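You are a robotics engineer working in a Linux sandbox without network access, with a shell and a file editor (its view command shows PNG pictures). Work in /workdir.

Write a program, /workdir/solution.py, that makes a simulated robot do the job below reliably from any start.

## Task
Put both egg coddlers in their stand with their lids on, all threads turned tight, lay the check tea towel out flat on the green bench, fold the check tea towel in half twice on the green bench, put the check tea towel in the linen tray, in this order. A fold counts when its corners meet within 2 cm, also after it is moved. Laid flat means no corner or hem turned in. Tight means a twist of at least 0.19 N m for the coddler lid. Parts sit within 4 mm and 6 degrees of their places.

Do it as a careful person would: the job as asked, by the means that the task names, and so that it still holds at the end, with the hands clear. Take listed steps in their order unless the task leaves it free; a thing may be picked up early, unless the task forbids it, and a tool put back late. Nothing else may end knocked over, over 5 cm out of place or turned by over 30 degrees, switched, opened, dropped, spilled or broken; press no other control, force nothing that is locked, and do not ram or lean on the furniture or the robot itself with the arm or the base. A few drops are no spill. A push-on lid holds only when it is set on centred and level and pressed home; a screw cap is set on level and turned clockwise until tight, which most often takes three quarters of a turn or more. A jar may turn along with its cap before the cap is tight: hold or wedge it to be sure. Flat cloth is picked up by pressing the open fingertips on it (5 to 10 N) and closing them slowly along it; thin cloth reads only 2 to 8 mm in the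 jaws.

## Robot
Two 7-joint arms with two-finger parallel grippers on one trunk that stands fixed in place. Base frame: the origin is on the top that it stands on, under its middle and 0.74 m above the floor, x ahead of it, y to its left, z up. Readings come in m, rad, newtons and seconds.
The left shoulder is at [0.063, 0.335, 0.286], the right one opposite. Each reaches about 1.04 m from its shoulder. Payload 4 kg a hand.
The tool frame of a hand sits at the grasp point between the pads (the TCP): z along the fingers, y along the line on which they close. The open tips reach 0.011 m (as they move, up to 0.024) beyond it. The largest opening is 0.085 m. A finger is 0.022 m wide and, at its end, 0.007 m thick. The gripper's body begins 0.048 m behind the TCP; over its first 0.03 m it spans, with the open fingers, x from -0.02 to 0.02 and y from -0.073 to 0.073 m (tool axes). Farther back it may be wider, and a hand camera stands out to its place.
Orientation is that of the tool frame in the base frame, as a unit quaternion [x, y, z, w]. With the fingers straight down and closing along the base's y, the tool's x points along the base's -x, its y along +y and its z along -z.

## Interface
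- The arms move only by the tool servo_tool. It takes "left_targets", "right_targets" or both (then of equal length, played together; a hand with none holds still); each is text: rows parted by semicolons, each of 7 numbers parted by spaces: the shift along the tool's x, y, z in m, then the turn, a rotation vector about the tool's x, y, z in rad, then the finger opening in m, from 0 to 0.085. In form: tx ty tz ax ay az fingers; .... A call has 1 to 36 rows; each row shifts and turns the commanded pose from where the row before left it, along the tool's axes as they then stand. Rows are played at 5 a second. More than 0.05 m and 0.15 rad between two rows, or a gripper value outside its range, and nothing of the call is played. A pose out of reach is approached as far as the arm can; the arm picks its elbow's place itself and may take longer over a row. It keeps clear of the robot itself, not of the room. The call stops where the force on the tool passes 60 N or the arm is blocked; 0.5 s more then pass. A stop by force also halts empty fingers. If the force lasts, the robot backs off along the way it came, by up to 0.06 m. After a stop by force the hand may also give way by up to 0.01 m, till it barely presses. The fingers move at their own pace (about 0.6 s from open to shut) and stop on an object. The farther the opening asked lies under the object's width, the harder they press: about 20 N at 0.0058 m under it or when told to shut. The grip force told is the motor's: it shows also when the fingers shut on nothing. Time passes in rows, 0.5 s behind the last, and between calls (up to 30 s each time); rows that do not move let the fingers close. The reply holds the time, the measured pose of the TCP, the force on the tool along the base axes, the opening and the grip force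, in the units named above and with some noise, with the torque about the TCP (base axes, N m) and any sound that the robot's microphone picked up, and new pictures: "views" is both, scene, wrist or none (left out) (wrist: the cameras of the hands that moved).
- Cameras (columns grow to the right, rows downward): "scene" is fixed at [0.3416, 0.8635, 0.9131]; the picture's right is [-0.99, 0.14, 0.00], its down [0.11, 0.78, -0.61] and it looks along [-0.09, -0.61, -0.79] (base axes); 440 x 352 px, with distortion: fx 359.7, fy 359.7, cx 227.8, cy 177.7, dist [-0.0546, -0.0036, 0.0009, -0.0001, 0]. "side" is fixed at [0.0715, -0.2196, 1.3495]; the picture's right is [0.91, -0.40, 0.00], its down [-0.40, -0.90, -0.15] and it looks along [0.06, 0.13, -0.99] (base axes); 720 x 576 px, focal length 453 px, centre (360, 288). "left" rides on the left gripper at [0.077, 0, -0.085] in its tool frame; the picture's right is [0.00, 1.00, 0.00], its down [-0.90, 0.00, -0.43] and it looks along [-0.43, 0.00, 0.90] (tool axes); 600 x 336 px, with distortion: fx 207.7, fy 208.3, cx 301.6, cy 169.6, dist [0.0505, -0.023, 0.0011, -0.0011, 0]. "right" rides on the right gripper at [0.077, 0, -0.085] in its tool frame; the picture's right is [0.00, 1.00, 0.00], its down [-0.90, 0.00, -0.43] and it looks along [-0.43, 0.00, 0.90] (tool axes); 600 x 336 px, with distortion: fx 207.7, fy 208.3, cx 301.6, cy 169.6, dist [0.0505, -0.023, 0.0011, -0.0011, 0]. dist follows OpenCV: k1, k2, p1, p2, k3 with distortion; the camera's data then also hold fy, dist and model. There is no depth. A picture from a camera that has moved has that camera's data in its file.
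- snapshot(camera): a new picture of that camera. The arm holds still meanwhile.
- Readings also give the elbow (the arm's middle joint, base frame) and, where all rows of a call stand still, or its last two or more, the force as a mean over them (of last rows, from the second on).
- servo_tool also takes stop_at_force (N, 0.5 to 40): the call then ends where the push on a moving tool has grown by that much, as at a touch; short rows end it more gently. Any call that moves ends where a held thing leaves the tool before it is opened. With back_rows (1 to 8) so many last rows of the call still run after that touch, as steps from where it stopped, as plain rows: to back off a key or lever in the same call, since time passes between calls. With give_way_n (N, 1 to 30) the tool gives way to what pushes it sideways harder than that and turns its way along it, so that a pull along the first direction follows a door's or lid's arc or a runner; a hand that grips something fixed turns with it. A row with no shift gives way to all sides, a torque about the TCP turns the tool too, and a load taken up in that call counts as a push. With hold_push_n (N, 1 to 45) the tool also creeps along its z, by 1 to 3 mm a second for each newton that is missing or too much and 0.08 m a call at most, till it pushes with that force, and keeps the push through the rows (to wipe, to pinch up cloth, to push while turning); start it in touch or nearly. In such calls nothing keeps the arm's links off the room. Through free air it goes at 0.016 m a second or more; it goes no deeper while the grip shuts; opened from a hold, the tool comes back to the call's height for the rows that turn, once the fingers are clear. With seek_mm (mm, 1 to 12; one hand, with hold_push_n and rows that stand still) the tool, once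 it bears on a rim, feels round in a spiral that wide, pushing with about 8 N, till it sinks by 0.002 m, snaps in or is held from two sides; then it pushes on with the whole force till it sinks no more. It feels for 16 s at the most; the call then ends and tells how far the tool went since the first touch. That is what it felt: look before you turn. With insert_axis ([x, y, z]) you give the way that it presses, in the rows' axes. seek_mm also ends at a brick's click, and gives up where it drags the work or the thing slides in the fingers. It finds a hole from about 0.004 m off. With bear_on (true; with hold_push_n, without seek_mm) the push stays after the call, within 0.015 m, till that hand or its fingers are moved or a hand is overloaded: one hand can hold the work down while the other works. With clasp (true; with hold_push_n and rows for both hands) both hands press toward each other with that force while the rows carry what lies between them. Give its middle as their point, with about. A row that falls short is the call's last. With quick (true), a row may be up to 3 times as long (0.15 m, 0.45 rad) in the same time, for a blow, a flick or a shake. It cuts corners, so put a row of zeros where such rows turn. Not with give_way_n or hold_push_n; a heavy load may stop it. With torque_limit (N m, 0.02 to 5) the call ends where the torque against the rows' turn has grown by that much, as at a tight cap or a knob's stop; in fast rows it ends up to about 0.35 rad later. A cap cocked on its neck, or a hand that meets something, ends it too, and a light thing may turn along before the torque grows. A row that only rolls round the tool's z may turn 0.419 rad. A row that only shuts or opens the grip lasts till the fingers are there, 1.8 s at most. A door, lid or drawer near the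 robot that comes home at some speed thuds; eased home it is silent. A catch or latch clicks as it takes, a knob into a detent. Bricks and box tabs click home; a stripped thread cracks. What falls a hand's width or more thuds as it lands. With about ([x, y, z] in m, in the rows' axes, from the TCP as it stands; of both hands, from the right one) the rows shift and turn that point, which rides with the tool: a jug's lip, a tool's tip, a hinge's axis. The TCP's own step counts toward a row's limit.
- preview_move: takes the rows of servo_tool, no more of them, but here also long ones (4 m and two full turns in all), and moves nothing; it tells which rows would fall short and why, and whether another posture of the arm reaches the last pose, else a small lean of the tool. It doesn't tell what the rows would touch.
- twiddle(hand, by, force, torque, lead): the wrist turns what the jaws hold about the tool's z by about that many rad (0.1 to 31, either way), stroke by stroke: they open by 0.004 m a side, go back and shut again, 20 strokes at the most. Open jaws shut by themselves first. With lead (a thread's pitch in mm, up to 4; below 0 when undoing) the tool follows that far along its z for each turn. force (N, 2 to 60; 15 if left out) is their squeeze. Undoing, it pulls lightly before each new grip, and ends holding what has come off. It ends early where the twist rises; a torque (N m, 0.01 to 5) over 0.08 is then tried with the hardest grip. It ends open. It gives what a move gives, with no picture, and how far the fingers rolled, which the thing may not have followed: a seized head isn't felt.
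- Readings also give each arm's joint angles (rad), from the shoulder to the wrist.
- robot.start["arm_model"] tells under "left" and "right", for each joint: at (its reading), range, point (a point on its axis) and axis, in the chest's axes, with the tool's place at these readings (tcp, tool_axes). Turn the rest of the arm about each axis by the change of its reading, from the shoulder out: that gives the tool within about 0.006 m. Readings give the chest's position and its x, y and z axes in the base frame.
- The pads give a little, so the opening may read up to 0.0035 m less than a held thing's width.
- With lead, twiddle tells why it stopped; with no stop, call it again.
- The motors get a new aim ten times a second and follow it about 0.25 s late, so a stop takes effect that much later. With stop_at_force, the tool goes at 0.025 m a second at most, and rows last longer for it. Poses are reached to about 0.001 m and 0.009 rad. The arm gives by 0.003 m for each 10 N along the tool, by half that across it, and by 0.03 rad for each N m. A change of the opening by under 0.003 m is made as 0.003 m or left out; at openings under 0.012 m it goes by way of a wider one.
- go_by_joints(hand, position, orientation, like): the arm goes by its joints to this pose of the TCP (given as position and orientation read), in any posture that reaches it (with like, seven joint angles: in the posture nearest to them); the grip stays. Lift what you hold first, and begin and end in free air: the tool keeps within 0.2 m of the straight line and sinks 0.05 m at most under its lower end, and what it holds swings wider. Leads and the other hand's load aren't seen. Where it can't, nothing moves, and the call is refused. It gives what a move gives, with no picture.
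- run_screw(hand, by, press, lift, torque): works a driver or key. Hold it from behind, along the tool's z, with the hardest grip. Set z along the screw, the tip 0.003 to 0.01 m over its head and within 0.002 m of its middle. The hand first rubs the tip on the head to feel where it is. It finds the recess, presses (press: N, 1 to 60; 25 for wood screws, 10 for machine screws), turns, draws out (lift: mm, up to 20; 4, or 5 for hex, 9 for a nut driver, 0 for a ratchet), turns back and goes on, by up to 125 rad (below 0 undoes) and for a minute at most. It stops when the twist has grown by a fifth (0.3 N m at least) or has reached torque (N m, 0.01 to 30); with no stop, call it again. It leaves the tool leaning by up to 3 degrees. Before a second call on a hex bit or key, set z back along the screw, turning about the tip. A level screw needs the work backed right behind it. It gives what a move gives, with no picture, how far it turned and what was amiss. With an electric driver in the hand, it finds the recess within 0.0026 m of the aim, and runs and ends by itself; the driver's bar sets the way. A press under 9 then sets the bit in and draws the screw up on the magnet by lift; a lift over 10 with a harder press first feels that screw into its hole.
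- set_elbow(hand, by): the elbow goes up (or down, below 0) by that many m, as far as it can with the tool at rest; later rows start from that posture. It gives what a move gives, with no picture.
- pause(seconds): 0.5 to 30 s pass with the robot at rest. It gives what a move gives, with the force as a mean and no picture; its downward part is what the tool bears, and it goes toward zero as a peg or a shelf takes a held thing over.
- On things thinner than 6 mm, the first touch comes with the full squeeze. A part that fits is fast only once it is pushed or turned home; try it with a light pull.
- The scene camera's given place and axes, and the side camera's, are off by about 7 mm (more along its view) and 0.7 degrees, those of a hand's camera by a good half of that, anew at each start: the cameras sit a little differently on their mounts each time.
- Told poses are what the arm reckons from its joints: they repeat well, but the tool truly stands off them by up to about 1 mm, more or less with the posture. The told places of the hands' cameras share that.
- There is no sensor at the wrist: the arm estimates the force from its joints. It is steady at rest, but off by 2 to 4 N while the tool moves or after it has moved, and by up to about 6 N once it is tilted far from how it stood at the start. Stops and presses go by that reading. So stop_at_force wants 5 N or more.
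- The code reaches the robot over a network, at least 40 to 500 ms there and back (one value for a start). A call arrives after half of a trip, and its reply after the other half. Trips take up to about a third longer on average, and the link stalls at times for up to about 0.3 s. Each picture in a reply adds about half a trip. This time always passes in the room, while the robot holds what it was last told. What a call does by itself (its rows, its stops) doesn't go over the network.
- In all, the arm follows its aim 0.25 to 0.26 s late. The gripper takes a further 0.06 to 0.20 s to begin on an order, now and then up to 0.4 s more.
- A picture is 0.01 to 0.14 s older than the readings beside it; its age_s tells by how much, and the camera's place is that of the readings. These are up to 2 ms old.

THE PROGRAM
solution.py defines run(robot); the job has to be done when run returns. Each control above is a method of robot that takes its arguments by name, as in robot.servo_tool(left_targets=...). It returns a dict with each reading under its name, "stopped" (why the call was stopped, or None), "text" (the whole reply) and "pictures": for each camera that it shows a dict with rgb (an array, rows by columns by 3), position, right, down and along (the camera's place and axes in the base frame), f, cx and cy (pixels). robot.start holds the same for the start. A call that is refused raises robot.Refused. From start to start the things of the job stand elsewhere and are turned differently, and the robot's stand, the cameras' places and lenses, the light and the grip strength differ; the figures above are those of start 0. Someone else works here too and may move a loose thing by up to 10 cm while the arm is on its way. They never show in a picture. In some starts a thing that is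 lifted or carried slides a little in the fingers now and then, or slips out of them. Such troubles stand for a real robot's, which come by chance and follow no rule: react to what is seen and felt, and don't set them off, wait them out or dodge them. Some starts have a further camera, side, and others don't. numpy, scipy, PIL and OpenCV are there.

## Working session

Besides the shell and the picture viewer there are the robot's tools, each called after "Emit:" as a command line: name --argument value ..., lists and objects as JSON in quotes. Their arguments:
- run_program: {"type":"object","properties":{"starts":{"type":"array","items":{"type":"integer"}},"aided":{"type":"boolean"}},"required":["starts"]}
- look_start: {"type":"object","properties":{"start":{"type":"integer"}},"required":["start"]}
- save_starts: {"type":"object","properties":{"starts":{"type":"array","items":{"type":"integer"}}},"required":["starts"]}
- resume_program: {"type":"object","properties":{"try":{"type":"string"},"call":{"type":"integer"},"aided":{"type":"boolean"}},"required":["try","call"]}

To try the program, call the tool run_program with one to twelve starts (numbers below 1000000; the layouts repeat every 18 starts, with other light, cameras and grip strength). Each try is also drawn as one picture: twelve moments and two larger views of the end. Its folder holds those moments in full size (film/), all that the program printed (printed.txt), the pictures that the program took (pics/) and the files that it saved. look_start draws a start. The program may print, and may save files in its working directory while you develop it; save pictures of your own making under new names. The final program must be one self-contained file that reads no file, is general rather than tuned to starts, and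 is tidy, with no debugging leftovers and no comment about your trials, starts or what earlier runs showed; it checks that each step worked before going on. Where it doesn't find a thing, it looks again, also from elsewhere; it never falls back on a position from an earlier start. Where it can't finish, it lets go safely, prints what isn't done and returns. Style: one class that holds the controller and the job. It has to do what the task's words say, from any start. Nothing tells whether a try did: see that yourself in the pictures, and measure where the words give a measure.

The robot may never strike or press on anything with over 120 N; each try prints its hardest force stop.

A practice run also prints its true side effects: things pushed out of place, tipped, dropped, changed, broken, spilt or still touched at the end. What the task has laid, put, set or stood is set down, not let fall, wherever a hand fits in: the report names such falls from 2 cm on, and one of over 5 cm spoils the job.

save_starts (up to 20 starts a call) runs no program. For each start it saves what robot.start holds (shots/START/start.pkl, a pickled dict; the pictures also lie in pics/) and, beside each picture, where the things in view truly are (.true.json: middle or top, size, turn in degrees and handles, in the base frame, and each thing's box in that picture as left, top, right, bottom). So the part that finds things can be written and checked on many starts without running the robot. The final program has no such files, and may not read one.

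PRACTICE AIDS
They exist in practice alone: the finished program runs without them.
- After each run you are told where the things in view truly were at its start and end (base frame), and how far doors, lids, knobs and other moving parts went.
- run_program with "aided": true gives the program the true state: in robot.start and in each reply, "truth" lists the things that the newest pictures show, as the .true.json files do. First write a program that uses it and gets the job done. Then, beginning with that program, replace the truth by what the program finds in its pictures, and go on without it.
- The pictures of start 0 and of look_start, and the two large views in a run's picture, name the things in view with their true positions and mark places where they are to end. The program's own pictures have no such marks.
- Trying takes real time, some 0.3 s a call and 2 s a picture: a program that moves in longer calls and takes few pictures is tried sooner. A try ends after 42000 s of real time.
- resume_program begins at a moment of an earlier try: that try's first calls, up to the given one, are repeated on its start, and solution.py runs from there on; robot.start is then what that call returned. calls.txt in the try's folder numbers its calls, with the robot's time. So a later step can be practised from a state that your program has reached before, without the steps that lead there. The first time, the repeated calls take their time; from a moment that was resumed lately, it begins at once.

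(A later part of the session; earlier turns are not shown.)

```bash
cd /workdir; cat src/30_coddlers.py src/40_seeing.py
```

```text
    # ------------------------------------------------------------------ the coddlers

    @staticmethod
    def cylinders(thing):
        """Upright cylinders that cover a thing."""
        at, kind = thing["at"], thing["kind"]
        if kind == "stand":
            return [(*(at + side * WELL * heading(thing["yaw"])), 0.038, 0.02) for side in (-1, 0, 1)]
        if kind == "tray":
            along, across = heading(thing["yaw"]), heading(thing["yaw"] + np.pi / 2)
            return [(*(at + a * along + b * across), 0.05, 0.03)
                    for a in np.linspace(-0.095, 0.095, 5) for b in np.linspace(-0.065, 0.065, 4)]
        z = thing["z"]
        return [(*at, radius, z + top) for radius, top in BULK[kind]]

    @staticmethod
    def grips(kind, at, z, tilt):
        """Poses all round in which the pads meet a jar's belly or a lid's knob."""
        yaw = np.linspace(-np.pi, np.pi, 24, endpoint=False)
        width, tips = GRIPS[kind]
        pad = tip_reach(width) - 0.009
        height = z + tips + 0.009 * np.cos(tilt) + 0.011 * abs(np.sin(tilt))
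        poses = stance(at, height, yaw, tilt)
        poses[:, :3] -= pad * tool_axes(poses)[..., 2]
        return poses

    def plan_carry(self, thing, to, z, onto=()):
        """The route to a grip on a thing that also lets the hand set it down at to, on height z."""
        kind, skip = thing["kind"], (thing, *onto)
        for tilt in (0, -0.3, 0.35, -0.45, 0.5, -0.6, 0.65, 0.8):
            takes, puts = self.grips(kind, thing["at"], thing["z"], tilt), self.grips(kind, to, z, tilt)
            there = self.routes("left", self.pose("left"), takes, 0.17)
            room = self.slack("left", there, GRIPS[kind][0] + 0.028, (thing,))
            room -= 0.002 * abs(there[:, -1, 3] - there[:, 0, 3]) * (room > 0.02)
            for best in np.argsort(-room)[:4]:
                if room[best] > 0.004:
                    angles = self.follow("left", there[best:best + 1])[0][0, -1]
                    onward = self.routes("left", there[best, -1], puts, 0.17)
                    if self.slack("left", onward, GRIPS[kind][0] + 0.012, skip, angles).max() > 0.004:
                        return there[best]
        return None

    def take(self, thing, plan):
        """Grip a thing after a look at it from close above. plan() gives the route to the grip."""
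        width = GRIPS[thing["kind"]][0]
        path, expected = self.planned("left", plan), thing["at"]
        if path is None:
            raise RuntimeError(f"no grip on the {thing['kind']} is in reach")
        grip = path[-1].copy()
        self.go("left", np.vstack([path[:-5], raised(grip, 0.07)]), grip=OPEN)
        self.locate(thing, self.look("left"))
        grip[:2] += thing["at"] - expected
        self.go("left", raised(grip, 0.035), grip=width + 0.026)
        if self.move("left", grip, step=0.015, stop_at_force=14):
            raise RuntimeError(f"the hand met something beside the {thing['kind']}")
        self.shut_on(thing)
        self.taken = thing, grip

    def holds(self, thing):
        return abs(self.gap("left") - GRIPS[thing["kind"]][0]) < 0.004

    def shut_on(self, thing):
        for _ in range(3):
            self.fingers("left", 0)
            if self.holds(thing):
                return
            self.note("gap off")
        raise RuntimeError(f"the grip on the {thing['kind']} failed")

    def bear(self, way, **options):
        """Move with a thing in the hand, which has to stay there."""
        stopped = self.move("left", way, **options)
        if not self.holds(self.taken[0]):
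            raise RuntimeError(f"the {self.taken[0]['kind']} slipped out of the fingers")
        return stopped

    def low_route(self, puts, onto, short, extra):
        """A path to one of these poses on which the held thing keeps just clear of what is under it."""
        thing, here = self.taken[0], self.pose("left")
        stops = puts - stance(short * heading(puts[:, 3]))
        arcs = self.routes("left", here, stops, 0)[:, 2:-5]
        bulge = np.sin(np.linspace(0, np.pi, arcs.shape[1]))[:, None] * (arcs[..., :2] - self.base["left"])
        arcs = np.vstack([arcs + size * stance(bulge) for size in (0, -0.2, 0.2, 0.4)])
        ends = np.tile(puts, (4, 1))
        ends[:, 3] = arcs[:, -1, 3]
        paths = np.concatenate([arcs, blend(arcs[:, -1], ends, 3)], 1)
        ground = np.array([c for one in self.things if one is not thing for c in self.cylinders(one)]
                          + [(*place, 0.01, 0.06) for place in self.cloth[::5]])
        middles = paths[..., :2] + 0.017 * tool_axes(paths)[..., :2, 2]
        under = np.where(norm(middles[..., None, :] - ground[:, :2]) < ground[:, 2] + 0.04, ground[:, 3] + 0.013, 0.008)
        ramps = norm(middles[:, None] - middles[:, :, None])
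        foot = (under.max(-1)[:, None] - np.maximum(ramps - 0.015, 0)).max(-1) + extra
        paths[..., 2] = foot + self.grips(thing["kind"], (0, 0), 0, here[4])[0, 2]
        paths = np.concatenate([paths, blend(paths[:, -1], ends, 3)], 1)
        room = self.slack("left", paths, GRIPS[thing["kind"]][0] + 0.014, (thing, onto))
        room = np.minimum(room, self.inside_bench(paths).min(1))
        effort = foot.mean(1) + 0.002 * abs(paths[:, -1, 3] - paths[:, 0, 3])
        best = np.argmax(np.where(room > 0, np.minimum(room, 0.02) - effort, -1))
        return paths[best] if room[best] > 0 else None

    def carry(self, place, z, onto=None):
        """Bring the held thing above place(), on top of onto. Returns the pose that sets it down."""
        thing, expected = self.taken[0], place()
        puts = self.grips(thing["kind"], expected, z, self.pose("left")[4])
        options = ((short, extra) for extra in (0, 0.03, 0.07) for short in ((0.06, 0) if onto else (0,)))
        path = next((path for path in (self.low_route(puts, onto, *option) for option in options)
                     if path is not None), None)
        if path is None:
            raise RuntimeError(f"there is no way to carry the {thing['kind']}")
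        self.bear(path[:-6], step=0.02)
        shift = np.zeros(6)
        if onto:
            here = self.pose("left")
            level = self.grips(thing["kind"], (0, 0), 0, here[4])[0, 2]
            self.locate(onto, self.look("left"), dict(thing, at=here[:2], z=here[2] - level))
            shift[:2] = place() - expected
        self.bear(path[-6:-3] + shift, step=0.02)
        return path[-1] + shift

    def set_down(self, pose):
        """Lower the held thing till it stands at this pose, feeling round where it meets a rim. False if it won't."""
        along, across = heading(pose[3]), heading(pose[3] + np.pi / 2)
        clear = 0.018
        for ahead, aside in FEEL:
            there = pose + stance(ahead * along + aside * across)
            self.bear([at_height(self.pose("left"), pose[2] + clear), raised(there, clear)], step=0.02)
            self.bear(raised(there, -0.012), step=0.004, stop_at_force=6)
            if self.pose("left")[2] - pose[2] > 0.002:
                self.note("rim %.4f" % (self.pose("left")[2] - pose[2]))
                self.roll("left", [0] * 5, 0, hold_push_n=9)
            high = self.pose("left")[2] - pose[2]
            self.note("set down %.4f" % high)
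            if high < 0.0025:
                return high > -0.009
            clear = max(clear, high + 0.012)
        return False

    def place(self, thing, where, z, onto=None):
        """Take a thing and set it down at where(), on height z. If it won't go, put it back and grip it afresh."""
        for _ in range(3):
            self.take(thing, lambda: self.plan_carry(thing, where(), z, (onto,) * (thing["kind"] == "lid")))
            if self.set_down(self.carry(where, z, onto)):
                thing.update(at=where(), z=z)
                self.let_go()
                return
            self.put_back()
        raise RuntimeError(f"the {thing['kind']} does not go into its place")

    def let_go(self):
        self.fingers("left", min(self.gap("left") + 0.014, OPEN))
        self.taken = None
        self.move("left", raised(self.pose("left"), 0.06))

    def screwing_room(self, thing, at):
        """Room for the upright hand to turn either way on a coddler at this place."""
        middle = self.grips("coddler", at, 0, 0)[0]
        middle[3] = bearing(at - self.base["left"])
        sweeps = blend(middle, middle + stance((0, 0), 0, (SWEEP / 2, -SWEEP / 2)), 12)
        return self.slack("left", sweeps, 0.05, (thing,), self.elbow_up("left", middle)).min()

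    def work_place(self, jar):
        """Where a lid can be screwed on this jar: where it stands, or else the nearest free place."""
        places = np.vstack([jar["at"], grid(0.0, 0.6, -0.1, 0.8, 0.02).reshape(-1, 2)])
        others = np.array([c for thing in self.things if thing is not jar for c in self.cylinders(thing)])
        free = np.min([(norm(places[:, None] - others[:, :2]) - others[:, 2]).min(1), self.inside_bench(places),
                       norm(places[:, None] - self.cloth).min(1), norm(places - self.base["left"]) - 0.23], axis=0)
        free[0] += 0.03
        fit = (free > 0.07) & (norm(places - self.base["left"]) < 0.55)
        for place in sorted(places[fit], key=lambda place: norm(place - jar["at"]))[:20]:
            if self.screwing_room(jar, place) > 0.005:
                return place
        raise RuntimeError("there is no free place to screw a lid on")

    def make_room_to_screw(self, jar):
        place = self.work_place(jar)
        if norm(place - jar["at"]) > 0:
            self.place(jar, lambda: place, 0.0)

    def put_lid_on(self, jar, lid):
        """Set a lid on the jar's collar. The two count as one coddler from then on."""
        self.place(lid, lambda: jar["at"], LID_RESTS, jar)
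        self.things = [thing for thing in self.things if thing is not lid]
        jar["kind"] = "coddler"

    def screw_stroke(self, coddler, sweep, push):
        """Turn the lid under a push that keeps the jar from turning. Returns the hand's last height.

        The knob is gripped crosswise first, which centres it.
        """
        def plan():
            pose = self.grips("coddler", coddler["at"], 0.005, 0)[0]
            pose[3] = bearing(coddler["at"] - self.base["left"]) + sweep / 2 - np.pi / 2
            return self.pick_route("left", pose[None], 0.15, 0.05, (coddler,))

        self.take(coddler, plan)
        self.taken = None
        self.fingers("left", 0.05)
        self.roll("left", [-np.pi / 10] * 5, 0.05)
        self.shut_on(coddler)
        self.roll("left", [0] * 5, 0, hold_push_n=push)
        stopped = self.roll("left", [0.3] * round(sweep / 0.3), 0, hold_push_n=push)
        self.note("turned")
        height = self.pose("left")[2]
        self.roll("left", [0] * 4, 0, hold_push_n=4)
        coddler["at"] = self.pose("left")[:2]
        self.let_go()
        return np.nan if stopped else height

    def screw_lid(self, coddler):
        """Turn the lid till it is down on its seat and a further stroke takes it no deeper."""
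        self.screw_stroke(coddler, SWEEP, 20)
        heights = [1.0]
        for sweep in [SWEEP] + [SWEEP / 2] * 6:
            heights.append(self.screw_stroke(coddler, sweep, 43))
            if heights[-1] < SEATED and np.nanmin(heights[:-1]) - heights[-1] < 0.0004:
                return
        raise RuntimeError("a lid does not go tight")

    def put_in_stand(self, coddler):
        stand = self.find("stand")[0]
        free = [index for index, well in enumerate(self.wells())
                if all(norm(one["at"] - well) > 0.02 for one in self.find("coddler"))]
        index = min(free, key=lambda index: norm(self.wells()[index] - self.base["left"]))
        self.place(coddler, lambda: self.wells()[index], WELL_FLOOR, stand)
        self.settled = (self.settled or [stand]) + [coddler]

    def coddler_step(self):
        """Do the next thing that the coddlers need. Returns False if there is nothing left to do."""
        loose = [one for one in self.find("coddler") if not any(one is done for done in self.settled)]
        if loose:
            self.make_room_to_screw(loose[0])
            self.screw_lid(loose[0])
            self.put_in_stand(loose[0])
        elif self.find("jar"):
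            jar = max(self.find("jar"), key=lambda thing: norm(thing["at"] - self.base["left"]))
            self.make_room_to_screw(jar)
            self.put_lid_on(jar, min(self.find("lid"), key=lambda thing: norm(thing["at"] - jar["at"])))
        else:
            return False
        return True

    def put_back(self):
        """After a mishap: set what is in the hand back where it came from, and get clear."""
        if self.taken and self.holds(self.taken[0]):
            here, grip = self.pose("left"), self.taken[1]
            if norm(here[:2] - grip[:2]) > 0.01:
                path = self.low_route(grip[None], None, 0, 0.01)
                self.move("left", self.routes("left", here, grip, 0.2)[:-1] if path is None else path[:-1], step=0.02)
            self.move("left", raised(grip, -0.012), step=0.004, stop_at_force=6)
        self.taken = None
        self.fingers("left", min(self.gap("left") + 0.014, OPEN))
        here = self.pose("left")
        self.move("left", at_height(here, max(here[2], 0.17)))

    def do_coddlers(self):
        for _ in range(10):
            try:
                self.survey()
                while self.coddler_step():
                    pass
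                return
            except RuntimeError as trouble:
                print(f"Trying again: {trouble}.")
                self.put_back()
        raise RuntimeError("the coddlers keep going wrong")

    # ------------------------------------------------------------------ seeing the towel

    def map_towel(self, pictures, z=0.002):
        """Map where the towel lies, and how red it is there."""
        places = grid(0.0, self.bench["front"], -0.7, 0.7, FINE)
        views = np.array([self.from_above(picture, places, z, "pale", "warm") for picture in pictures])
        ranges = np.array([norm(places - picture["position"][:2]) for picture in pictures]) - views[:, 0]
        seen, pale, warm = np.take_along_axis(views * views[:, :1], ranges.argmin(0)[None, None], 0)[0]
        red = (warm > 0.3) & (pale > 0.6 * warm)
        cloth = ndimage.binary_closing((pale > 0.085) & ((warm < 0.5 * pale + 0.17) | red), iterations=2)
        solid = ndimage.binary_opening(cloth & (self.inside_bench(places) > 0.003), np.ones((7, 7)))
        solid = ndimage.binary_dilation(largest(solid, (pale > 0.12) & (warm > 0.04)), iterations=6, mask=cloth)
        self.towel = dict(origin=places[0, 0], cloth=np.float32(ndimage.binary_fill_holes(solid)),
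                          warm=np.float32(warm), seen=np.float32(seen))
        self.cloth = places[::4, ::4][self.towel["cloth"][::4, ::4] > 0]

    def towel_at(self, layer, places):
        cells = np.moveaxis(places - self.towel["origin"], -1, 0) / FINE
        return ndimage.map_coordinates(self.towel[layer], cells, order=1)

    def extent(self, places, direction, most=0.05):
        """How far the cloth goes on from these places."""
        line = places[..., None, :] + np.arange(0, most, 0.001)[:, None] * direction[..., None, :]
        return 0.001 * np.cumprod(self.towel_at("cloth", line) > 0.5, -1).sum(-1)

    def rim(self):
        """Points 4 mm apart round the towel, with the cloth on their left."""
        contours = cv2.findContours(np.uint8(self.towel["cloth"]), cv2.RETR_EXTERNAL, cv2.CHAIN_APPROX_NONE)[0]
        rim = self.towel["origin"] + FINE * max(contours, key=cv2.contourArea)[:, 0, ::-1]
        rim = ndimage.gaussian_filter1d(rim, 1, axis=0, mode="wrap")
        along = np.cumsum(norm(rim - np.roll(rim, 1, 0)))
        return np.stack([np.interp(np.arange(0, along[-1], 0.004), along, line, period=along[-1]) for line in rim.T], -1)

    def hems(self):
        """Nearly straight pieces of the rim that run along the pattern: their points, and which ends are corners."""
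        xx, xy, yy = (ndimage.gaussian_filter(self.towel["warm"], 1.5, order) for order in ((2, 0), (1, 1), (0, 2)))
        inner = ndimage.binary_erosion(self.towel["cloth"], iterations=4)
        self.towel["weave"] = ndimage.gaussian_filter(inner * (xx - yy + 2j * xy) ** 2, 7)
        rim = self.rim()
        count, onward = len(rim), unit(np.roll(rim, -3, 0) - np.roll(rim, 3, 0))
        weave = np.angle(self.towel_at("weave", rim + 0.012 * leftward(onward)))
        beyond = rim - 0.005 * leftward(onward)
        good = ((abs(wrap(4 * bearing(onward) - weave)) < 0.75) & (self.inside_bench(beyond) > 0.002)
                & (self.towel_at("seen", beyond) > 0.5) & (self.extent(rim + 0.004 * leftward(onward), leftward(onward)) > 0.03))
        steps = np.arange(1, min(count // 2, 125))
        ends = (np.arange(count)[:, None] + steps) % count
        chords = rim[ends] - rim[:, None]
        firm = ndimage.binary_opening(np.tile(good, 3), np.ones(6))[count:-count]
        poor = 0.004 * np.cumsum(~firm[ends], 1)
        fits = (firm[:, None] & firm[ends] & (0.004 * steps < 1.03 * norm(chords) + 0.012) & (poor < 0.3 * norm(chords))
                & ((unit(chords) * onward[:, None]).sum(-1) > 0.955) & ((unit(chords) * onward[ends]).sum(-1) > 0.955))
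        scores, hems = np.where(fits, norm(chords) - 0.5 * poor, 0), []
        while scores.max() > 0.1:
            first, step = np.unravel_index(np.argmax(scores), scores.shape)
            piece = (first + np.arange(step + 2)) % count
            corners = []
            for end, sense in ((piece[0], -1), (piece[-1], 1)):
                side = (end + sense * np.arange(7, 13)) % count
                corners.append(good[side].mean() > 0.6 and sense * (onward[side] @ leftward(onward[end])).mean() > 0.9)
            hems.append((rim[piece], corners))
            scores[np.isin(np.arange(count), piece)] = 0
            scores[np.cumsum(np.isin(ends, piece), 1) > 0] = 0
        return hems

    def outline(self):
        """Corners of the four straight sides that fit the towel, and how far its edge strays from them.

        They run from the near right corner to the far right, the far left and the near left one.
        What juts over the bench's edge is not seen, but follows from the sides.
        """
        rim, edge = self.rim(), self.bench["front"] - 0.006
        rim = rim[rim[:, 0] < edge]
        turn = wrap(4 * np.radians(cv2.minAreaRect(np.float32(1000 * rim))[2])) / 4
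        normals, offsets = [], []
        for outward in heading(turn + np.pi / 2 * np.arange(-2, 2)):
            along, out = rim @ leftward(outward), rim @ outward
            side = (out > out.max() - 0.03) & (along > along.min() + 0.03) & (along < along.max() - 0.03)
            slope, offset = np.polyfit(along[side], out[side], 1) if side.sum() > 5 else (0, out.max())
            normals.append(outward - slope * leftward(outward))
            offsets.append(offset + FINE / 2)
        normals, offsets = np.array(normals), np.array(offsets)
        corners = np.array([np.linalg.solve(normals[[i, i - 3]], offsets[[i, i - 3]]) for i in range(4)])
        if corners[1, 0] > edge > corners[2, 0] + 0.015:
            corners[1] = corners[0] + corners[2] - corners[3]
        stray = max(abs((rim @ normals.T - offsets).max(1)).max(), *norm(rim[:, None] - corners[corners[:, 0] < edge]).min(0))
        return corners, stray
```

```bash
cd /workdir; cat src/45_cloth.py
```

```text
    # ------------------------------------------------------------------ handling cloth with two hands

    def together(self, ways, step=0.03, **options):
        """Move the hands through their poses in step with each other, starting and ending gently."""
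        for _ in range(4):
            rows = self.paced(ways, step, ease=True)
            stopped = self.play(rows, **options)
            away = sum(norm(path[:, :3] - self.pose(hand)[:3]) for hand, path in rows.items())
            if away[-1] < 0.016 or stopped and options and "held thing" not in stopped:
                return
            self.note("short")
            if stopped and "held thing" not in stopped:
                break
            self.lift_elbows()
            ways = {hand: path[np.argmin(away):] for hand, path in rows.items()}
        raise RuntimeError("the hands were held up")

    def lift_elbows(self, slump=0.005):
        for hand in HANDS:
            self.lift_elbow(hand, slump)

    def shared_room(self, paths, gap, skip=(), angles=None):
        """The least room for each pair of paths that the hands follow at the same time."""
        angles = angles or dict.fromkeys(HANDS)
        courses = {hand: self.follow(hand, paths[hand], angles[hand])[0] for hand in HANDS}
        return np.min([self.slack(hand, paths[hand], gap, skip, angles[hand], courses[other])
                       for hand, other in (HANDS, HANDS[::-1])], axis=0)

    def leeway(self, paths, gap, skip=()):
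        """The least room on two paths that the hands follow together, starting with their elbows up."""
        angles = {hand: self.elbow_up(hand, path[0])[None] for hand, path in paths.items()}
        return self.shared_room({hand: path[None] for hand, path in paths.items()}, gap, skip, angles)[0]

    def fly_both(self, goals, grip):
        """Take both empty hands through the air to their goals at once. False if no free way is found."""
        for count, over in ((1, 0.14), (40, 0.14), (40, 0.09)):
            paths = {hand: self.routes(hand, self.pose(hand), np.tile(goals[hand], (count, 1)), over, True)
                     for hand in HANDS}
            room = self.shared_room(paths, grip)
            best = np.argmax(np.minimum(room, 0.008))
            if room[best] > 0:
                self.play(self.paced({hand: paths[hand][best] for hand in HANDS}), dict.fromkeys(HANDS, grip))
                return all(norm(self.pose(hand)[:3] - goals[hand][:3]) < 0.012 for hand in HANDS)
        return False

    def travel_both(self, goals, grip):
        """Bring both hands to their goals, if need be by way of a fresh posture."""
        if all(norm(self.pose(hand)[:3] - goals[hand][:3]) < 0.003 for hand in HANDS) and self.grip["left"] == grip:
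            return
        self.lift_elbows(0.05)
        if not self.fly_both(goals, grip):
            aside = {hand: self.rest(hand) for hand in HANDS}
            for hand in HANDS:
                aside[hand][3] = np.clip(self.twist(hand, self.pose(hand)), -2, 2)
            if not self.fly_both(aside, grip):
                self.play(self.paced({hand: at_height(self.pose(hand), max(self.pose(hand)[2], 0.2)) for hand in HANDS}))
            for hand in HANDS:
                ready = self.rest(hand)
                ready[3] = np.clip(self.twist(hand, goals[hand]), -2.4, 2.4)
                self.unwind(hand, ready)
            if not self.fly_both(goals, grip):
                raise RuntimeError("the hands find no free way")

    def lean(self, hand, tips, partner):
        """Poses that put the fingertips at these, leaning no further than it takes to give the wrist room."""
        leans = grid(-0.7, 0.71, -0.7, 0.71, 0.05).reshape(-1, 2)
        poses = np.repeat(tips[:, None], len(leans), 1)
        poses[..., 4:] += leans
        along = tool_axes(poses)[..., 2]
        poses[..., :3] -= TIP * along
        poses[..., 2] += abs(np.sin(poses[..., 4:])) @ (0.011, 0.007)
        wrists = poses[..., :3] - TO_WRIST * along
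        out = norm(wrists[..., :2] - self.base[hand])
        lacks = (0.26 - out, np.hypot(out, wrists[..., 2] - SHOULDER) - 0.69, 0.17 - norm(wrists[..., :2]),
                 (0.17 - norm(wrists[..., :2] - partner[:, None])) / 2)
        strains = np.maximum(lacks, 0).sum(0) + norm(leans * (0.08, 0.1)) + 10 * abs(leans[:, 1]) * (tips[:, 2:3] == 0)
        picks = [np.argmin(strains[0])]
        for strain in strains[1:]:
            picks.append(np.argmin(strain + 0.15 * norm(leans - leans[picks[-1]]) ** 2))
        return poses[np.arange(len(poses)), picks]

    def share_of(self, hand, stations, swivel, slant=0.0):
        """A hand's path, four poses from station to station, while it is turned by swivel against the pair.

        A station is (x, y, z, turn, apart) of the middle between the fingertips; at turn 0 the hands are abreast.
        """
        stations = np.column_stack([stations, *np.broadcast_arrays(swivel, slant, stations[:, 0])[:2]])
        states, side = np.vstack([stations[0], *blend(stations[:-1], stations[1:], 4)]), np.sign(self.base[hand][1])
        aside = side * states[:, 4:5] / 2 * leftward(heading(states[:, 3]))
        tips = stance(states[:, :2] + aside, states[:, 2], states[:, 3] + states[:, 5])
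        tips[:, 5] = -side * states[:, 6]
        return self.lean(hand, tips, states[:, :2] - aside)

    @staticmethod
    def station(places, z=0.0):
        """The station of fingertips at these two places (left, right)."""
        line = places[0] - places[1]
        return np.r_[places.mean(0), z, wrap(bearing(line) - np.pi / 2), norm(line)]

    def plan_pair(self, places, closings, stations, skip=(), rise=(0, 0, 0.06)):
        """Paths that lift two pinches (left, right) to the first station, such that the others can follow."""
        first = self.station(places)
        lift = np.array([first, first + np.r_[rise, 0, 0], stations[0]])
        ups, downs = {}, {}
        for hand, closing, flips in zip(HANDS, closings, ([0, 0, 1, 1], [0, 1, 0, 1])):
            swivels = bearing(closing) - first[3] + np.array([0.5, -0.5]) * np.pi
            squared = swivels - wrap(4 * swivels) / 4
            ups[hand] = np.array([self.share_of(hand, lift, (a, a, b)) for a, b in zip(swivels, squared)])[flips]
            downs[hand] = np.array([self.share_of(hand, stations, b) for b in squared])[flips]
        room, twist = np.inf, 0
        for paths in (ups, downs):
            angles = {hand: np.array([self.elbow_up(hand, path[0]) for path in paths[hand]]) for hand in HANDS}
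            room = np.minimum(room, self.shared_room(paths, 0.02, skip, angles))
            twist += sum(abs(self.twist(hand, paths[hand])).max(1) for hand in HANDS)
        best = np.argmax(np.minimum(room, 0.012) - 0.0005 * twist * (room > 0.004))
        self.note("room %s twist %s" % (room, twist))
        return {hand: ups[hand][best] for hand in HANDS} if room[best] > 0 else None

    def pinching(self):
        return all(self.gap(hand) > 0.0012 for hand in HANDS)

    def apart(self):
        """The distance between the fingertips of the two hands."""
        left, right = (self.pose(hand)[:3] + TIP * tool_axes(self.pose(hand))[:, 2] for hand in HANDS)
        return norm(left - right)

    def hover(self, paths, gap):
        """Bring the hands above the starts of their paths, with the elbows up."""
        self.travel_both({hand: raised(path[0], 0.06) for hand, path in paths.items()}, gap)
        self.lift_elbows()

    def press_along(self, rows, gaps, push, height=0.0):
        """Set the fingertips down, at this height, and keep them pressed on through the rows."""
        self.together({hand: raised(path[0], np.array([0.04, height + 0.001])) for hand, path in rows.items()}, 0.025)
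        self.play({hand: raised(path, self.pose(hand)[2] - path[0, 2]) for hand, path in rows.items()},
                  dict.fromkeys(HANDS, gaps), hold_push_n=push)
        self.note("pressed")

    def pinch(self, paths, width, push=13, inward=np.zeros(2), step=0.0):
        """Take the cloth at the start of the paths.

        Tips that both stand on the cloth gather its top layer, and under a hard push the next one too. To scoop
        up all layers at an edge, one tip waits on the cloth while the other, lower by step, comes inward.
        """
        gaps = np.r_[[width] * 4, np.linspace(width, 0, int(width / 0.0035) + 1), 0, 0]
        rolls = np.minimum(step / (gaps + 0.007), 0.2)
        rows = {}
        for hand, path in paths.items():
            rows[hand] = path[0] - stance(np.outer(gaps / 2 + TIP * rolls, inward))
            rows[hand][:, 5] = rolls * (leftward(heading(path[0, 3])) @ inward)
        self.press_along(rows, gaps, push, step / 2)

    @staticmethod
    def nipping(pose):
        """Poses and openings in which one finger comes in under a drooping corner, sloping with it, and lifts it."""
        outs, heights, slopes, gaps = np.array(
            [(0.05, 0.02, 0, NIP), (0.05, -0.01, 0.35, NIP), (0.048, -0.05, 0.7, NIP), (0.003, -0.05, 0.7, NIP),
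             (0.003, -0.028, 0.7, NIP), (0.003, -0.012, 0.45, NIP), (0.003, 0, 0, NIP)]
            + [(gap / 15, 0, 0, gap) for gap in (0.04, 0.03, 0.02, 0.01, 0, 0, 0)]).T
        side = np.sign(pose[5])
        path = pose - stance(np.outer(outs, side * leftward(heading(pose[3]))), -heights, 0.5 * side * slopes, slopes)
        axes = tool_axes(path)
        path[:, :3] += (TIP * tool_axes(pose)[:, 2] - tip_reach(gaps)[:, None] * axes[..., 2]
                        - side * gaps[:, None] / 2 * axes[..., 1])
        return path, gaps

    def nip(self, hand, pose):
        """Take a corner that juts over the bench's edge by its faces."""
        path, gaps = self.nipping(pose)
        self.go(hand, path[0], grip=NIP, step=0.025)
        if not self.arrives(hand, path[1:5], step=0.012, stop_at_force=14):
            raise RuntimeError("a finger met the bench's edge")
        self.note("under")
        self.move(hand, path[5:7], step=0.008)
        self.play({hand: path[7:]}, {hand: gaps[7:]})
        self.note("nipped")

    def lift_off(self):
        backs = {hand: self.pose(hand) - np.r_[0.04 * tool_axes(self.pose(hand))[:, 2], 0, 0, 0] for hand in HANDS}
        self.play(self.paced({hand: raised(back, np.array([0, 0.05])) for hand, back in backs.items()}, 0.02))

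    def release(self):
        poses = {hand: np.tile(self.pose(hand), (4, 1)) for hand in HANDS}
        self.play(poses, dict.fromkeys(HANDS, [0.008, 0.016, 0.024, 0.024]))
        self.lift_off()

    def stretch(self):
        """Move the hands apart till the cloth that hangs between them is taut."""
        more = (LONG - 0.032 - self.apart()) / 2
        if more > 0.004:
            self.together({hand: self.pose(hand) + stance((0, side * more)) for hand, side in zip(HANDS, (1, -1))},
                          0.008, stop_at_force=7)

    def hang(self, paths, stretch=False, width=0.035, **grip):
        """Pinch the cloth and lift it along the paths. If a hand loses it, it is put back, and this is False."""
        self.hover(paths, width)
        self.pinch(paths, width, **grip)
        done = 1
        while self.pinching() and done < 9:
            self.together({hand: path[done:done + 4] for hand, path in paths.items()}, 0.03 if done > 1 else 0.02)
            done += 4
        if stretch and self.pinching():
            self.stretch()
        self.misses = 0 if self.pinching() else self.misses + 1
        if self.misses:
            self.together({hand: raised(path[done - 1::-1], 0.004) for hand, path in paths.items()})
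            self.release()
        return not self.misses

    def lay(self, stations):
        """Carry the hanging cloth through the stations and let go of it."""
        self.lift_elbows(0.02)
        self.together({hand: self.share_of(hand, stations, self.pose(hand)[3] - stations[0, 3]) for hand in HANDS})
        self.note("laid")
        self.release()

    def drag(self, places, goals, push=8, slow=1):
        """Slide the cloth over the bench with closed fingertips. False if that is out of reach."""
        stations = np.array([self.station(pair, 0.001) for pair in blend(places, goals, 2 * slow).swapaxes(0, 1)])
        stations = np.vstack([self.station(places, 0.001), stations])
        for swivel in (0, -np.pi / 2, np.pi / 2):
            paths = {hand: self.share_of(hand, stations, side * swivel) for hand, side in zip(HANDS, (1, -1))}
            if self.leeway(paths, 0) > 0:
                pace = np.clip(np.arange(-4, 8 * slow + 2), 0, 8 * slow)
                self.hover(paths, 0)
                self.press_along({hand: path[pace] for hand, path in paths.items()}, np.zeros(len(pace)), push)
                self.lift_off()
                return True
        return False

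    def fetch(self):
        """With one hand, pick the towel up by its middle, wherever it lies, and put it in the lane."""
        depth = ndimage.distance_transform_edt(self.towel["cloth"])
        spots = self.towel["origin"] + FINE * self.chance.choice(np.argwhere(depth >= 0.6 * depth.max()), 12)
        hand = HANDS[int(spots[:, 1].mean() < 0)]
        self.park(HANDS[hand == "left"])
        self.travel(hand, stance(spots, 0.11, bearing(spots - self.base[hand]) + np.linspace(0, 1.5, 12)), grip=0.05)
        self.move(hand, at_height(self.pose(hand), 0.015), step=0.01, stop_at_force=6)
        self.roll(hand, 0, np.r_[[0.05] * 4, np.linspace(0.05, 0, 12), 0, 0], hold_push_n=13)
        over = stance((self.bench["front"] - 0.1, self.lane), 0.3)
        over[3] = bearing(over[:2] - self.base[hand])
        self.move(hand, self.routes(hand, self.pose(hand), over, 0.36), step=0.03)
        self.put_cloth_down()

    def put_cloth_down(self):
        """Lower the hands that are shut to the bench, well inside its edge, and open them there."""
        lows = {hand: at_height(self.pose(hand), 0.06) for hand in HANDS if self.grip[hand] == 0}
        if lows:
            back = max(0, max(low[0] for low in lows.values()) - self.bench["front"] + 0.2)
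            for hand, low in lows.items():
                lows[hand] = np.array([at_height(low, max(self.pose(hand)[2], 0.1)), low - stance((back, 0))])
            self.play(self.paced(lows, 0.03))
            for hand in lows:
                self.fingers(hand, 0.03)
                self.move(hand, raised(self.pose(hand), 0.1))
```

```bash
cd /workdir; cat src/50_towel.py src/90_run.py
```

```text
    # ------------------------------------------------------------------ the tray

    def view(self, height=0.43):
        """Pictures from both hands above the work, with the towel mapped from them."""
        middle = np.clip(self.lane, -0.06, 0.06)
        x = 0.31 if height > 0.35 else max(0.31, self.bench["front"] - 0.2)
        self.travel_both({hand: stance((x, middle + side * 0.14), height, 0, 0.17)
                          for hand, side in zip(HANDS, (1, -1))}, 0.042)
        pictures = [self.look(hand) for hand in HANDS]
        for picture in pictures:
            self.hide(picture, self.settled)
        self.map_towel(pictures)
        return pictures

    def see_tray(self):
        for height in (0.43, 0.3):
            for tray in sorted(self.search("tray", self.view(height), 2), key=lambda tray: -tray["score"]):
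                if tray["score"] > 0.3:
                    self.things = self.settled + [tray]
                    return tray
        raise RuntimeError("the tray cannot be found")

    def plan_slide(self, tray, at, turn):
        """The route to a grip on the tray's wall, and the path on which the hand then slides it."""
        states = np.vstack([np.r_[tray["at"], 0], np.r_[(tray["at"] + at) / 2, turn / 2], np.r_[at, turn]])
        states[1, 0] = max(states[1, 0], min(states[:, 0].max(), 0.29))
        states = np.vstack([states[0], blend(states[:-1], states[1:], 4).reshape(-1, 3)])
        yaws = tray["yaw"] + states[:, 2]
        for tilt in (0, -0.25, 0.25, -0.5, 0.5):
            slides = []
            for quarter in range(4):
                out = heading(yaws + quarter * np.pi / 2)
                wall = states[:, :2] + (TRAY[quarter % 2] - 0.0035) * out
                for flip in (-1, 1):
                    slides.append(stance(wall, 0.015 + 0.011 * abs(np.sin(tilt)), bearing(flip * leftward(out)), tilt))
            slides = np.array(slides)
            slides[..., 3] = np.unwrap(slides[..., 3])
            slides[..., :3] -= TIP * tool_axes(slides)[..., 2]
            there = self.routes("right", self.pose("right"), slides[:, 0], 0.14)
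            slides[..., 3] += there[:, -1, 3:4] - slides[:, :1, 3]
            room = self.slack("right", np.hstack([there, slides]), 0.03, (tray,))
            merit = 0.02 + 0.005 * (np.arange(8) // 2 % 2) - 0.006 * abs(self.twist("right", slides)).max(1)
            best = np.argmax(np.minimum(room, 0.012) + (room > 0.005) * merit)
            if room[best] > 0.002:
                return there[best], slides[best]
        return None

    def slide_tray(self, at, yaw, play=0.012):
        """Slide the tray along the bench by its wall, till it is seen to stand at this place."""
        for _ in range(5):
            tray = self.see_tray()
            turn = wrap(2 * (yaw - tray["yaw"])) / 2
            if norm(tray["at"] - at) < play and abs(turn) < 7 * play:
                return tray
            self.park("left")
            plan = self.planned("right", lambda: self.plan_slide(tray, at, turn))
            if plan is None:
                raise RuntimeError("no grip on the tray is in reach")
            route, slide = plan
            self.go("right", np.vstack([route[:-5], raised(slide[0], 0.035)]), grip=0.03)
            if not self.move("right", slide[0], step=0.012, stop_at_force=12) and self.fingers("right", 0) > 0.003:
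                self.note("tray", "right")
                self.tray_home = self.tray_home or dict(tray)
                self.play(self.paced({"right": slide}, 0.02, ease=True))
            self.fingers("right", 0.022)
            self.move("right", raised(self.pose("right"), 0.07))
        raise RuntimeError("the tray does not go where it should")

    def beside_stand(self, ys, wide, deep, skew=0.0):
        """How far the stand is from a strip that begins this deep, at each of these ys, and runs over the front edge."""
        posts = np.array([cylinder for thing in self.settled for cylinder in self.cylinders(thing)])
        away = posts[:, :2] - np.stack(np.broadcast_arrays(self.bench["front"] - deep, ys), -1)[:, None]
        outside = np.maximum([-away @ heading(skew), abs(away @ leftward(heading(skew))) - wide / 2], 0)
        return (np.hypot(*outside) - posts[:, 2]).min(1)

    def clear_lane(self):
        """Choose the strip along the front edge on which the towel is spread, and part tray and towel."""
        lanes, right = np.arange(-0.25, 0.15, 0.005), self.bench["right"]
        beside = lanes - LONG / 2 - 0.03 - TRAY[1]
        room = np.minimum(self.beside_stand(lanes, LONG, SHORT + 0.015), (beside - right - 0.03) / 2)
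        best = np.argmax(np.minimum(room, 0.02) - 0.05 * abs(lanes))
        self.lane = lanes[best]
        tray = self.see_tray()
        if np.sum(self.inside_tray(tray, self.cloth) > 0.012) > 10:
            self.fetch()
            return
        if self.points(tray)[:, 1].max() > self.lane - LONG / 2 - 0.025:
            y = np.clip(right + 0.09, beside[best] - 0.03, beside[best])
            self.slide_tray(np.array([self.bench["front"] - 0.15, y]), 0, 0.02)
        self.lane_clear = True

    @staticmethod
    def inside_tray(tray, places):
        """How far these places lie inside the tray's outer edge."""
        axes = heading(tray["yaw"] + np.array([0, np.pi / 2]))
        return (TRAY - abs((places - tray["at"]) @ axes.T)).min(-1)

    # ------------------------------------------------------------------ the towel

    def middle(self, wide, deep):
        """The most central y for a strip of this size between the tray and the stand."""
        ys = np.linspace(self.lane - max(LONG - wide, 0) / 2, max(self.lane, 0), 50)
        return ys[np.argmax(np.minimum(self.beside_stand(ys, wide, deep), 0.02) - 0.05 * abs(ys - ys[-1]))]

    def over_edge(self, length, apart, end, y):
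        """Stations that let cloth of this length hang, then draw it in over the bench's front edge."""
        front, high = self.bench["front"], length + 0.025
        return np.array([(x, y, z, 0, apart) for x, z in (
            (front - 0.15, high), (front + 0.045, high - 0.01), (front + 0.06, high / 2), (front + 0.045, 0.073),
            (front - 0.02, 0.048), (end + 0.03, 0.028), (end, 0.02), (end, 0.005))])

    def draw_in(self, apart):
        """Stations that lay the towel out behind an edge that is held this far apart."""
        front, length = self.bench["front"], (SHORT if apart > SHORT else LONG) - BITE
        wide = max(apart + 0.03, SHORT)
        for end in np.linspace(max(front - 0.02 - length, 0.18), front - SHORT + 0.02, 6):
            y = self.middle(wide, front - end + BITE)
            if y > self.lane - 0.01 and self.beside_stand(np.array([y]), wide, front - end + BITE)[0] > 0.01:
                break
        return self.over_edge(length, apart, end, y)

    def lay_away(self, apart):
        """Stations that lay the towel out away from the robot, till the held hem hangs over the front edge."""
        start = max(self.bench["front"] - 0.335, 0.18)
        return np.array([(start + ahead, self.lane, z, 0, apart) for ahead, z in (
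            (0, 0.31), (0.1, 0.26), (0.22, 0.17), (0.305, 0.075), (0.365, 0.04), (0.37, 0.01))])

    def draw_out(self, places, closings, way):
        """Hang the towel from two places, stretch it and lay it that way. False if they are out of reach."""
        paths = self.plan_pair(places, closings, way(norm(places[0] - places[1])))
        if paths and self.hang(paths, stretch=True):
            self.lay(way(self.apart() - 0.003))
        return bool(paths)

    def shake_out(self):
        """Draw out a towel that shows no hem by two places far apart, rather on its free far side."""
        depth = ndimage.distance_transform_edt(self.towel["cloth"]) * FINE
        ring = self.towel["origin"] + FINE * np.argwhere(abs(depth - min(0.028, depth.max() / 2)) < FINE)
        ring = ring[np.min([norm(ring - base) for base in self.base.values()], 0) > 0.22]
        ways = heading(self.chance.uniform(-1.2, 1.2, (12, 1)) + np.array([1, -1]) * self.chance.uniform(1, np.pi / 2))
        pairs = ring[np.argmax(ways @ ring.T, -1)] if len(ring) else []
        for places in sorted(pairs, key=lambda pair: -norm(pair[0] - pair[1])):
            line = places[0] - places[1]
            if norm(line) > 0.1 and self.draw_out(places, [leftward(unit(line))] * 2, self.draw_in):
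                return
        self.fetch()

    def hem_grips(self, hem, corners):
        """Where to pinch a hem near its two ends, and the ways into the cloth there."""
        places, inwards = [], []
        for piece, corner, sense in zip((hem[9::-1], hem[-10:]), corners, (-1, 1)):
            onward = unit(piece[-2] - piece[0])
            inward = sense * leftward(onward)
            place = piece[-3] + (BITE - 0.001) * inward
            beyond = self.extent(place - 0.01 * inward, onward) - 0.018 if corner else 0
            places.append(place + (beyond - self.misses % 3 * (0.006 if corner else 0.02)) * onward)
            inwards.append(inward)
        return np.array(places), np.array(inwards)

    @staticmethod
    def whole(hem, corners):
        """Whether this is one of the long hems, from corner to corner."""
        return all(corners) and norm(hem[0] - hem[-1]) > LONG - 0.055

    def lay_by_hem(self, hem, corners):
        """Draw the towel out by a hem. False if that is out of reach.

        A hem that is drawn in ends up rolled. So a whole long one is laid away, to hang free over the edge.
        """
        places, inwards = self.hem_grips(hem, corners)
        facing = abs(self.station(places)[3])
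        return (facing > 1.1 and self.whole(hem, corners) and self.draw_out(places[::-1], inwards[::-1], self.lay_away)
                or facing < 2 and self.draw_out(places, inwards, self.draw_in)
                or facing > 1.1 and self.draw_out(places[::-1], inwards[::-1], self.draw_in))

    def promise(self, candidate):
        """How much drawing the towel out by this hem is likely to help. The near one was held last."""
        hem, corners = candidate
        facing, length = self.station(hem[[0, -1]])[3:]
        repeats = sum(abs(wrap(facing - way)) < 0.4 and abs(length - size) < 0.02 for way, size in self.hems_used[-6:])
        return (length + 0.02 * sum(corners) + 0.1 * self.whole(hem, corners) - 0.12 * (abs(facing) < 0.5)
                + 0.02 * (abs(facing) < 2) - 0.06 * repeats + self.chance.uniform(0, 0.03 + 0.03 * self.misses))

    def pull_in(self):
        """Pull a towel that lies flat, but hangs over the front edge, onto the bench. False if it does not."""
        corners = self.outline()[0]
        near, front = corners[[3, 0]], self.bench["front"]
        along = unit(near[0] - near[1])
        if (corners[1:3, 0].min() < front - 0.01 or near[:, 0].min() < front - SHORT - 0.005 or along[1] < 0.96
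                or abs(norm(near[0] - near[1]) - LONG) > 0.03):
            return False
        for inset in (0.03, 0.05, 0.08):
            places = near + np.outer((-inset, inset), along) - 0.03 * leftward(along)
            goals = np.array([(front - SHORT + 0.015, self.lane + side * (LONG / 2 - inset + 0.002)) for side in (1, -1)])
            if self.drag(places, goals):
                return True
        return False

    def measures(self, wide, deep, play, overhang=0.0):
        """Whether the towel lies as a clean rectangle of this size along y and x."""
        corners, stray = self.outline()
        sides = norm(corners - np.roll(corners, -1, 0)) - (deep, wide, deep, wide) - 0.003
        if corners[1:3, 0].min() > self.bench["front"] - 0.012:
            sides[::2] += np.clip(-sides[::2], 0, overhang)
        self.note("sides %s stray %.4f" % (sides, stray))
        return max(stray, *abs(sides)) < play

    def spread(self):
        """Do what brings the towel a step nearer to lying flat."""
        hems = sorted((hem for hem in self.hems() if len(hem[0]) > 42), key=self.promise, reverse=True)
        if self.pull_in():
            return
        for hem, corners in hems:
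            if self.lay_by_hem(hem, corners):
                self.hems_used += [self.station(hem[[0, -1]])[3:]] * (not self.misses)
                return
        self.shake_out()

    def fold_once(self):
        """Lift the towel by its middle line, and draw it in askew so that one half trails on the other."""
        corners = self.outline()[0]
        ends = (corners[[0, 1]] + corners[[3, 2]]) / 2
        along = unit(ends[1] - ends[0])
        places = ends + np.outer((1, -1), (0.02 + 0.004 * self.misses) * along)
        end = self.bench["front"] + JUT - SHORT / 2 * np.sin(SKEW) - (LONG / 2 - 0.021) * np.cos(SKEW)
        ys = np.linspace(max(-0.045, self.lane - 0.06), self.lane - 0.06, 30)
        y = ys[np.argmax(np.minimum(self.beside_stand(ys, SHORT, self.bench["front"] - end + 0.02, SKEW), 0.055))]
        stations = self.over_edge(LONG / 2, norm(places[1] - places[0]), end, y)
        stations[:, 1] += (stations[:, 0] - end) * np.tan(SKEW)
        stations[:, 3] = SKEW * np.clip(np.arange(len(stations)) / 2 - 0.5, 0, 1)
        for order in (-1, 1) if ends[0, 1] > -0.02 else (1, -1):
            if paths := self.plan_pair(places[::order] + order * 0.003 * leftward(along), [leftward(along)] * 2, stations):
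                if self.hang(paths, push=18):
                    self.lay(stations)
                return
        self.shake_out()

    def bring_to_edge(self, wide, skew, jut):
        """Slide the folded towel till it lies this askew, with its far right corner this far over the bench's edge."""
        aim, span = self.bench["front"] + jut, np.array([[1], [-1]]) * 0.37 * wide
        for _ in range(4):
            corners = self.outline()[0]
            near = corners[[3, 0]]
            along = unit(unit(corners[1] - corners[0]) - leftward(unit(near[0] - near[1])))
            far = near.mean(0) + LONG / 2 * along
            off = far[0] + wide / 2 * along[1] * (skew > 0) - aim
            self.note("sides: off %.4f skew %.3f" % (off, bearing(along)))
            if abs(off) < 0.007 and abs(bearing(along) - skew) < 0.08:
                return corners
            middle = far - (jut + 0.025) * along
            goal = aim - wide / 2 * np.sin(skew) - (jut + 0.025) * np.cos(skew), middle[1]
            if not self.drag(middle + span * leftward(along), goal + span * leftward(heading(skew)), 20, 3):
                break
            self.view(0.28)
        raise RuntimeError("the folded towel does not go to the bench's edge")

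    def turning_over(self, corners, last, splay):
        """Paths on which the hands take the towel's right side over to its left one, like a page.

        The hands end leaning to the left by last, and they lean apart by splay on the way.
        """
        along = unit(corners[1] - corners[0] + corners[2] - corners[3])
        shares = np.array([0, 0.04, 0.2, 0.5, 0.8, 0.97, 1])
        heights = (0, 0.025, 0.065, 0.085, 0.055, 0.025, 0.011)
        tips = {}
        for hand, (start, end), aside, short, turn, rolls in (
                ("left", corners[[0, 3]], 0.021, 0.03, -np.pi, (0, -0.05, 0, 0.1, 0.25, 0.3, 0.3)),
                ("right", corners[[1, 2]], -0.013, 0.038, 0, (SLANT, 0.95, 0.65, 0.25, -last / 3, -last, -last))):
            start = start + aside * along + 0.028 * leftward(along)
            end = end + (aside - 0.002) * along - short * leftward(along)
            way = stance(start + np.outer(shares, end - start), heights, bearing(along) + turn,
                         -splay * np.minimum(3 * shares, 1))
            way[:, 5] = rolls
            tips[hand] = np.vstack([way[0], *blend(way[:-1], way[1:], 2)])
        return {hand: self.lean(hand, tips[hand], tips[other][:, :2]) for hand, other in (HANDS, HANDS[::-1])}

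    def fold_again(self):
        """Take both layers at the jutting corner and at the first fold, and turn the right half over the left."""
        corners = self.bring_to_edge(SHORT, SKEW, JUT)
        plans = [self.turning_over(corners, last, splay) for last in (0.3, 0.15) for splay in (0.05, 0.1, 0.15, 0.2)]
        rooms = [min(self.leeway({hand: path[part] for hand, path in paths.items()}, 0.03, self.find("tray"))
                     for part in (slice(7), slice(6, None))) for paths in plans]
        if max(rooms) <= 0:
            raise RuntimeError("the towel's corners are out of reach")
        paths = plans[np.argmax(np.minimum(rooms, 0.012))]
        self.note("sides: plans %s" % np.round(rooms, 3))
        self.hover(paths, 0.042)
        self.nip("right", paths["right"][0])
        self.lift_elbows()
        self.pinch({"left": paths["left"]}, 0.042, 13, -leftward(heading(paths["left"][0, 3])), 0.003)
        if self.pinching():
            self.together({hand: path[1:7] for hand, path in paths.items()})
            self.lift_elbows()
            self.together({hand: path[7:] for hand, path in paths.items()})
            self.note("turned over")
        self.release()

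    def plan_stow(self, corners, tray):
        """Paths on which the hands lift the folded towel by its jutting corners and lay it in the tray."""
        y, apart = corners[1:3, 1].mean(), corners[2, 1] - corners[1, 1] - 0.06
        skew, yaw = bearing(corners[1] - corners[0] + corners[2] - corners[3]), wrap(2 * tray["yaw"]) / 2
        stations = [(self.bench["front"] + ahead, y, z, 0, apart) for ahead, z in (
            (0.022, 0), (0.016, 0.05), (-0.03, 0.15), (-0.09, 0.24))]
        stations += [(*(tray["at"] + ahead * heading(yaw)), z, yaw - skew, apart) for ahead, z in (
            (-0.145, 0.24), (-0.125, 0.205), (-0.06, 0.16), (0.025, 0.1), (0.075, 0.05), (0.088, 0.02))]
        paths = {hand: self.share_of(hand, np.array(stations), side * 0.45, [SLANT, 0.95] + [0.6] * 8)
                 for hand, side in zip(HANDS, (-1, 1))}
        return paths if self.leeway(paths, 0.01, (*self.find("tray"), tray)) > 0 else None

    def stow(self):
        """Take the folded towel by its jutting corners, and lay it in the tray."""
        corners = self.bring_to_edge(SHORT / 2, 0, 0.033)
        paths = self.plan_stow(corners, self.see_tray())
        if not paths:
            self.slide_tray(np.array([self.bench["front"] - 0.12, corners[:, 1].min() - TRAY[1] - 0.05]), 0, 0.02)
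            self.lane_clear = False
            return
        self.hover(paths, 0.03)
        self.lane_clear = False
        for hand in HANDS[::-1]:
            self.nip(hand, paths[hand][0])
        if self.pinching():
            self.together({hand: path[1:13] for hand, path in paths.items()})
            self.note("lifted")
            self.together({hand: path[13:] for hand, path in paths.items()})
            self.note("laid")
        self.release()

    def towel_step(self):
        """Look at the towel, and do the next thing that it needs. Returns False if there is nothing left to do.

        folds counts the folds since it lay flat. What does not come out cleanly is spread out anew.
        """
        if self.folds is None:
            if not self.lane_clear:
                self.clear_lane()
                return True
            self.view()
            if len(self.cloth) == 0:
                raise RuntimeError("the towel cannot be found")
            if self.measures(LONG, SHORT, 0.0125):
                self.folds, self.hems_used = 1, []
                self.fold_once()
            else:
                self.spread()
            return True
        if self.folds == 2 and (depths := self.inside_tray(self.see_tray(), self.cloth)).max() > 0.01:
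            self.folds, self.lane_clear = None, False
            return not (depths.min() > -0.005 and self.measures(SHORT / 2 + 0.01, LONG / 2, 0.028))
        self.view(0.28)
        if self.measures(SHORT, LONG / 2, 0.012):
            self.folds = 2
            self.fold_again()
        elif self.folds == 2 and self.measures(SHORT / 2, LONG / 2, 0.02, 0.06):
            self.stow()
        else:
            self.folds = None
        return True

    def do_towel(self):
        troubles = 0
        for _ in range(70):
            try:
                if not self.towel_step():
                    return
            except RuntimeError as trouble:
                print(f"Trying again: {trouble}.")
                self.put_cloth_down()
                troubles += 1
                if troubles % 3 == 0:
                    self.folds, self.lane_clear = None, False
        raise RuntimeError("the towel keeps going wrong")

    def return_tray(self):
        if self.tray_home:
            self.slide_tray(self.tray_home["at"], self.tray_home["yaw"])

    # ------------------------------------------------------------------ the job

    def run(self):
        steps = [(self.get_ready, "looking round"), (self.do_coddlers, "closing the coddlers and standing them in their stand"),
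                 (self.do_towel, "spreading and folding the towel and putting it in the tray"),
                 (self.return_tray, "putting the tray back")]
        try:
            while steps:
                steps[0][0]()
                steps.pop(0)
        except RuntimeError as trouble:
            print(f"Stopped, because {trouble}. Not done: {'; '.join(what for _, what in steps)}.")
        for hand in HANDS:
            try:
                self.park(hand)
            except RuntimeError as trouble:
                print(f"The {hand} hand stays where it is: {trouble}.")


def run(robot):
    Job(robot).run()
```

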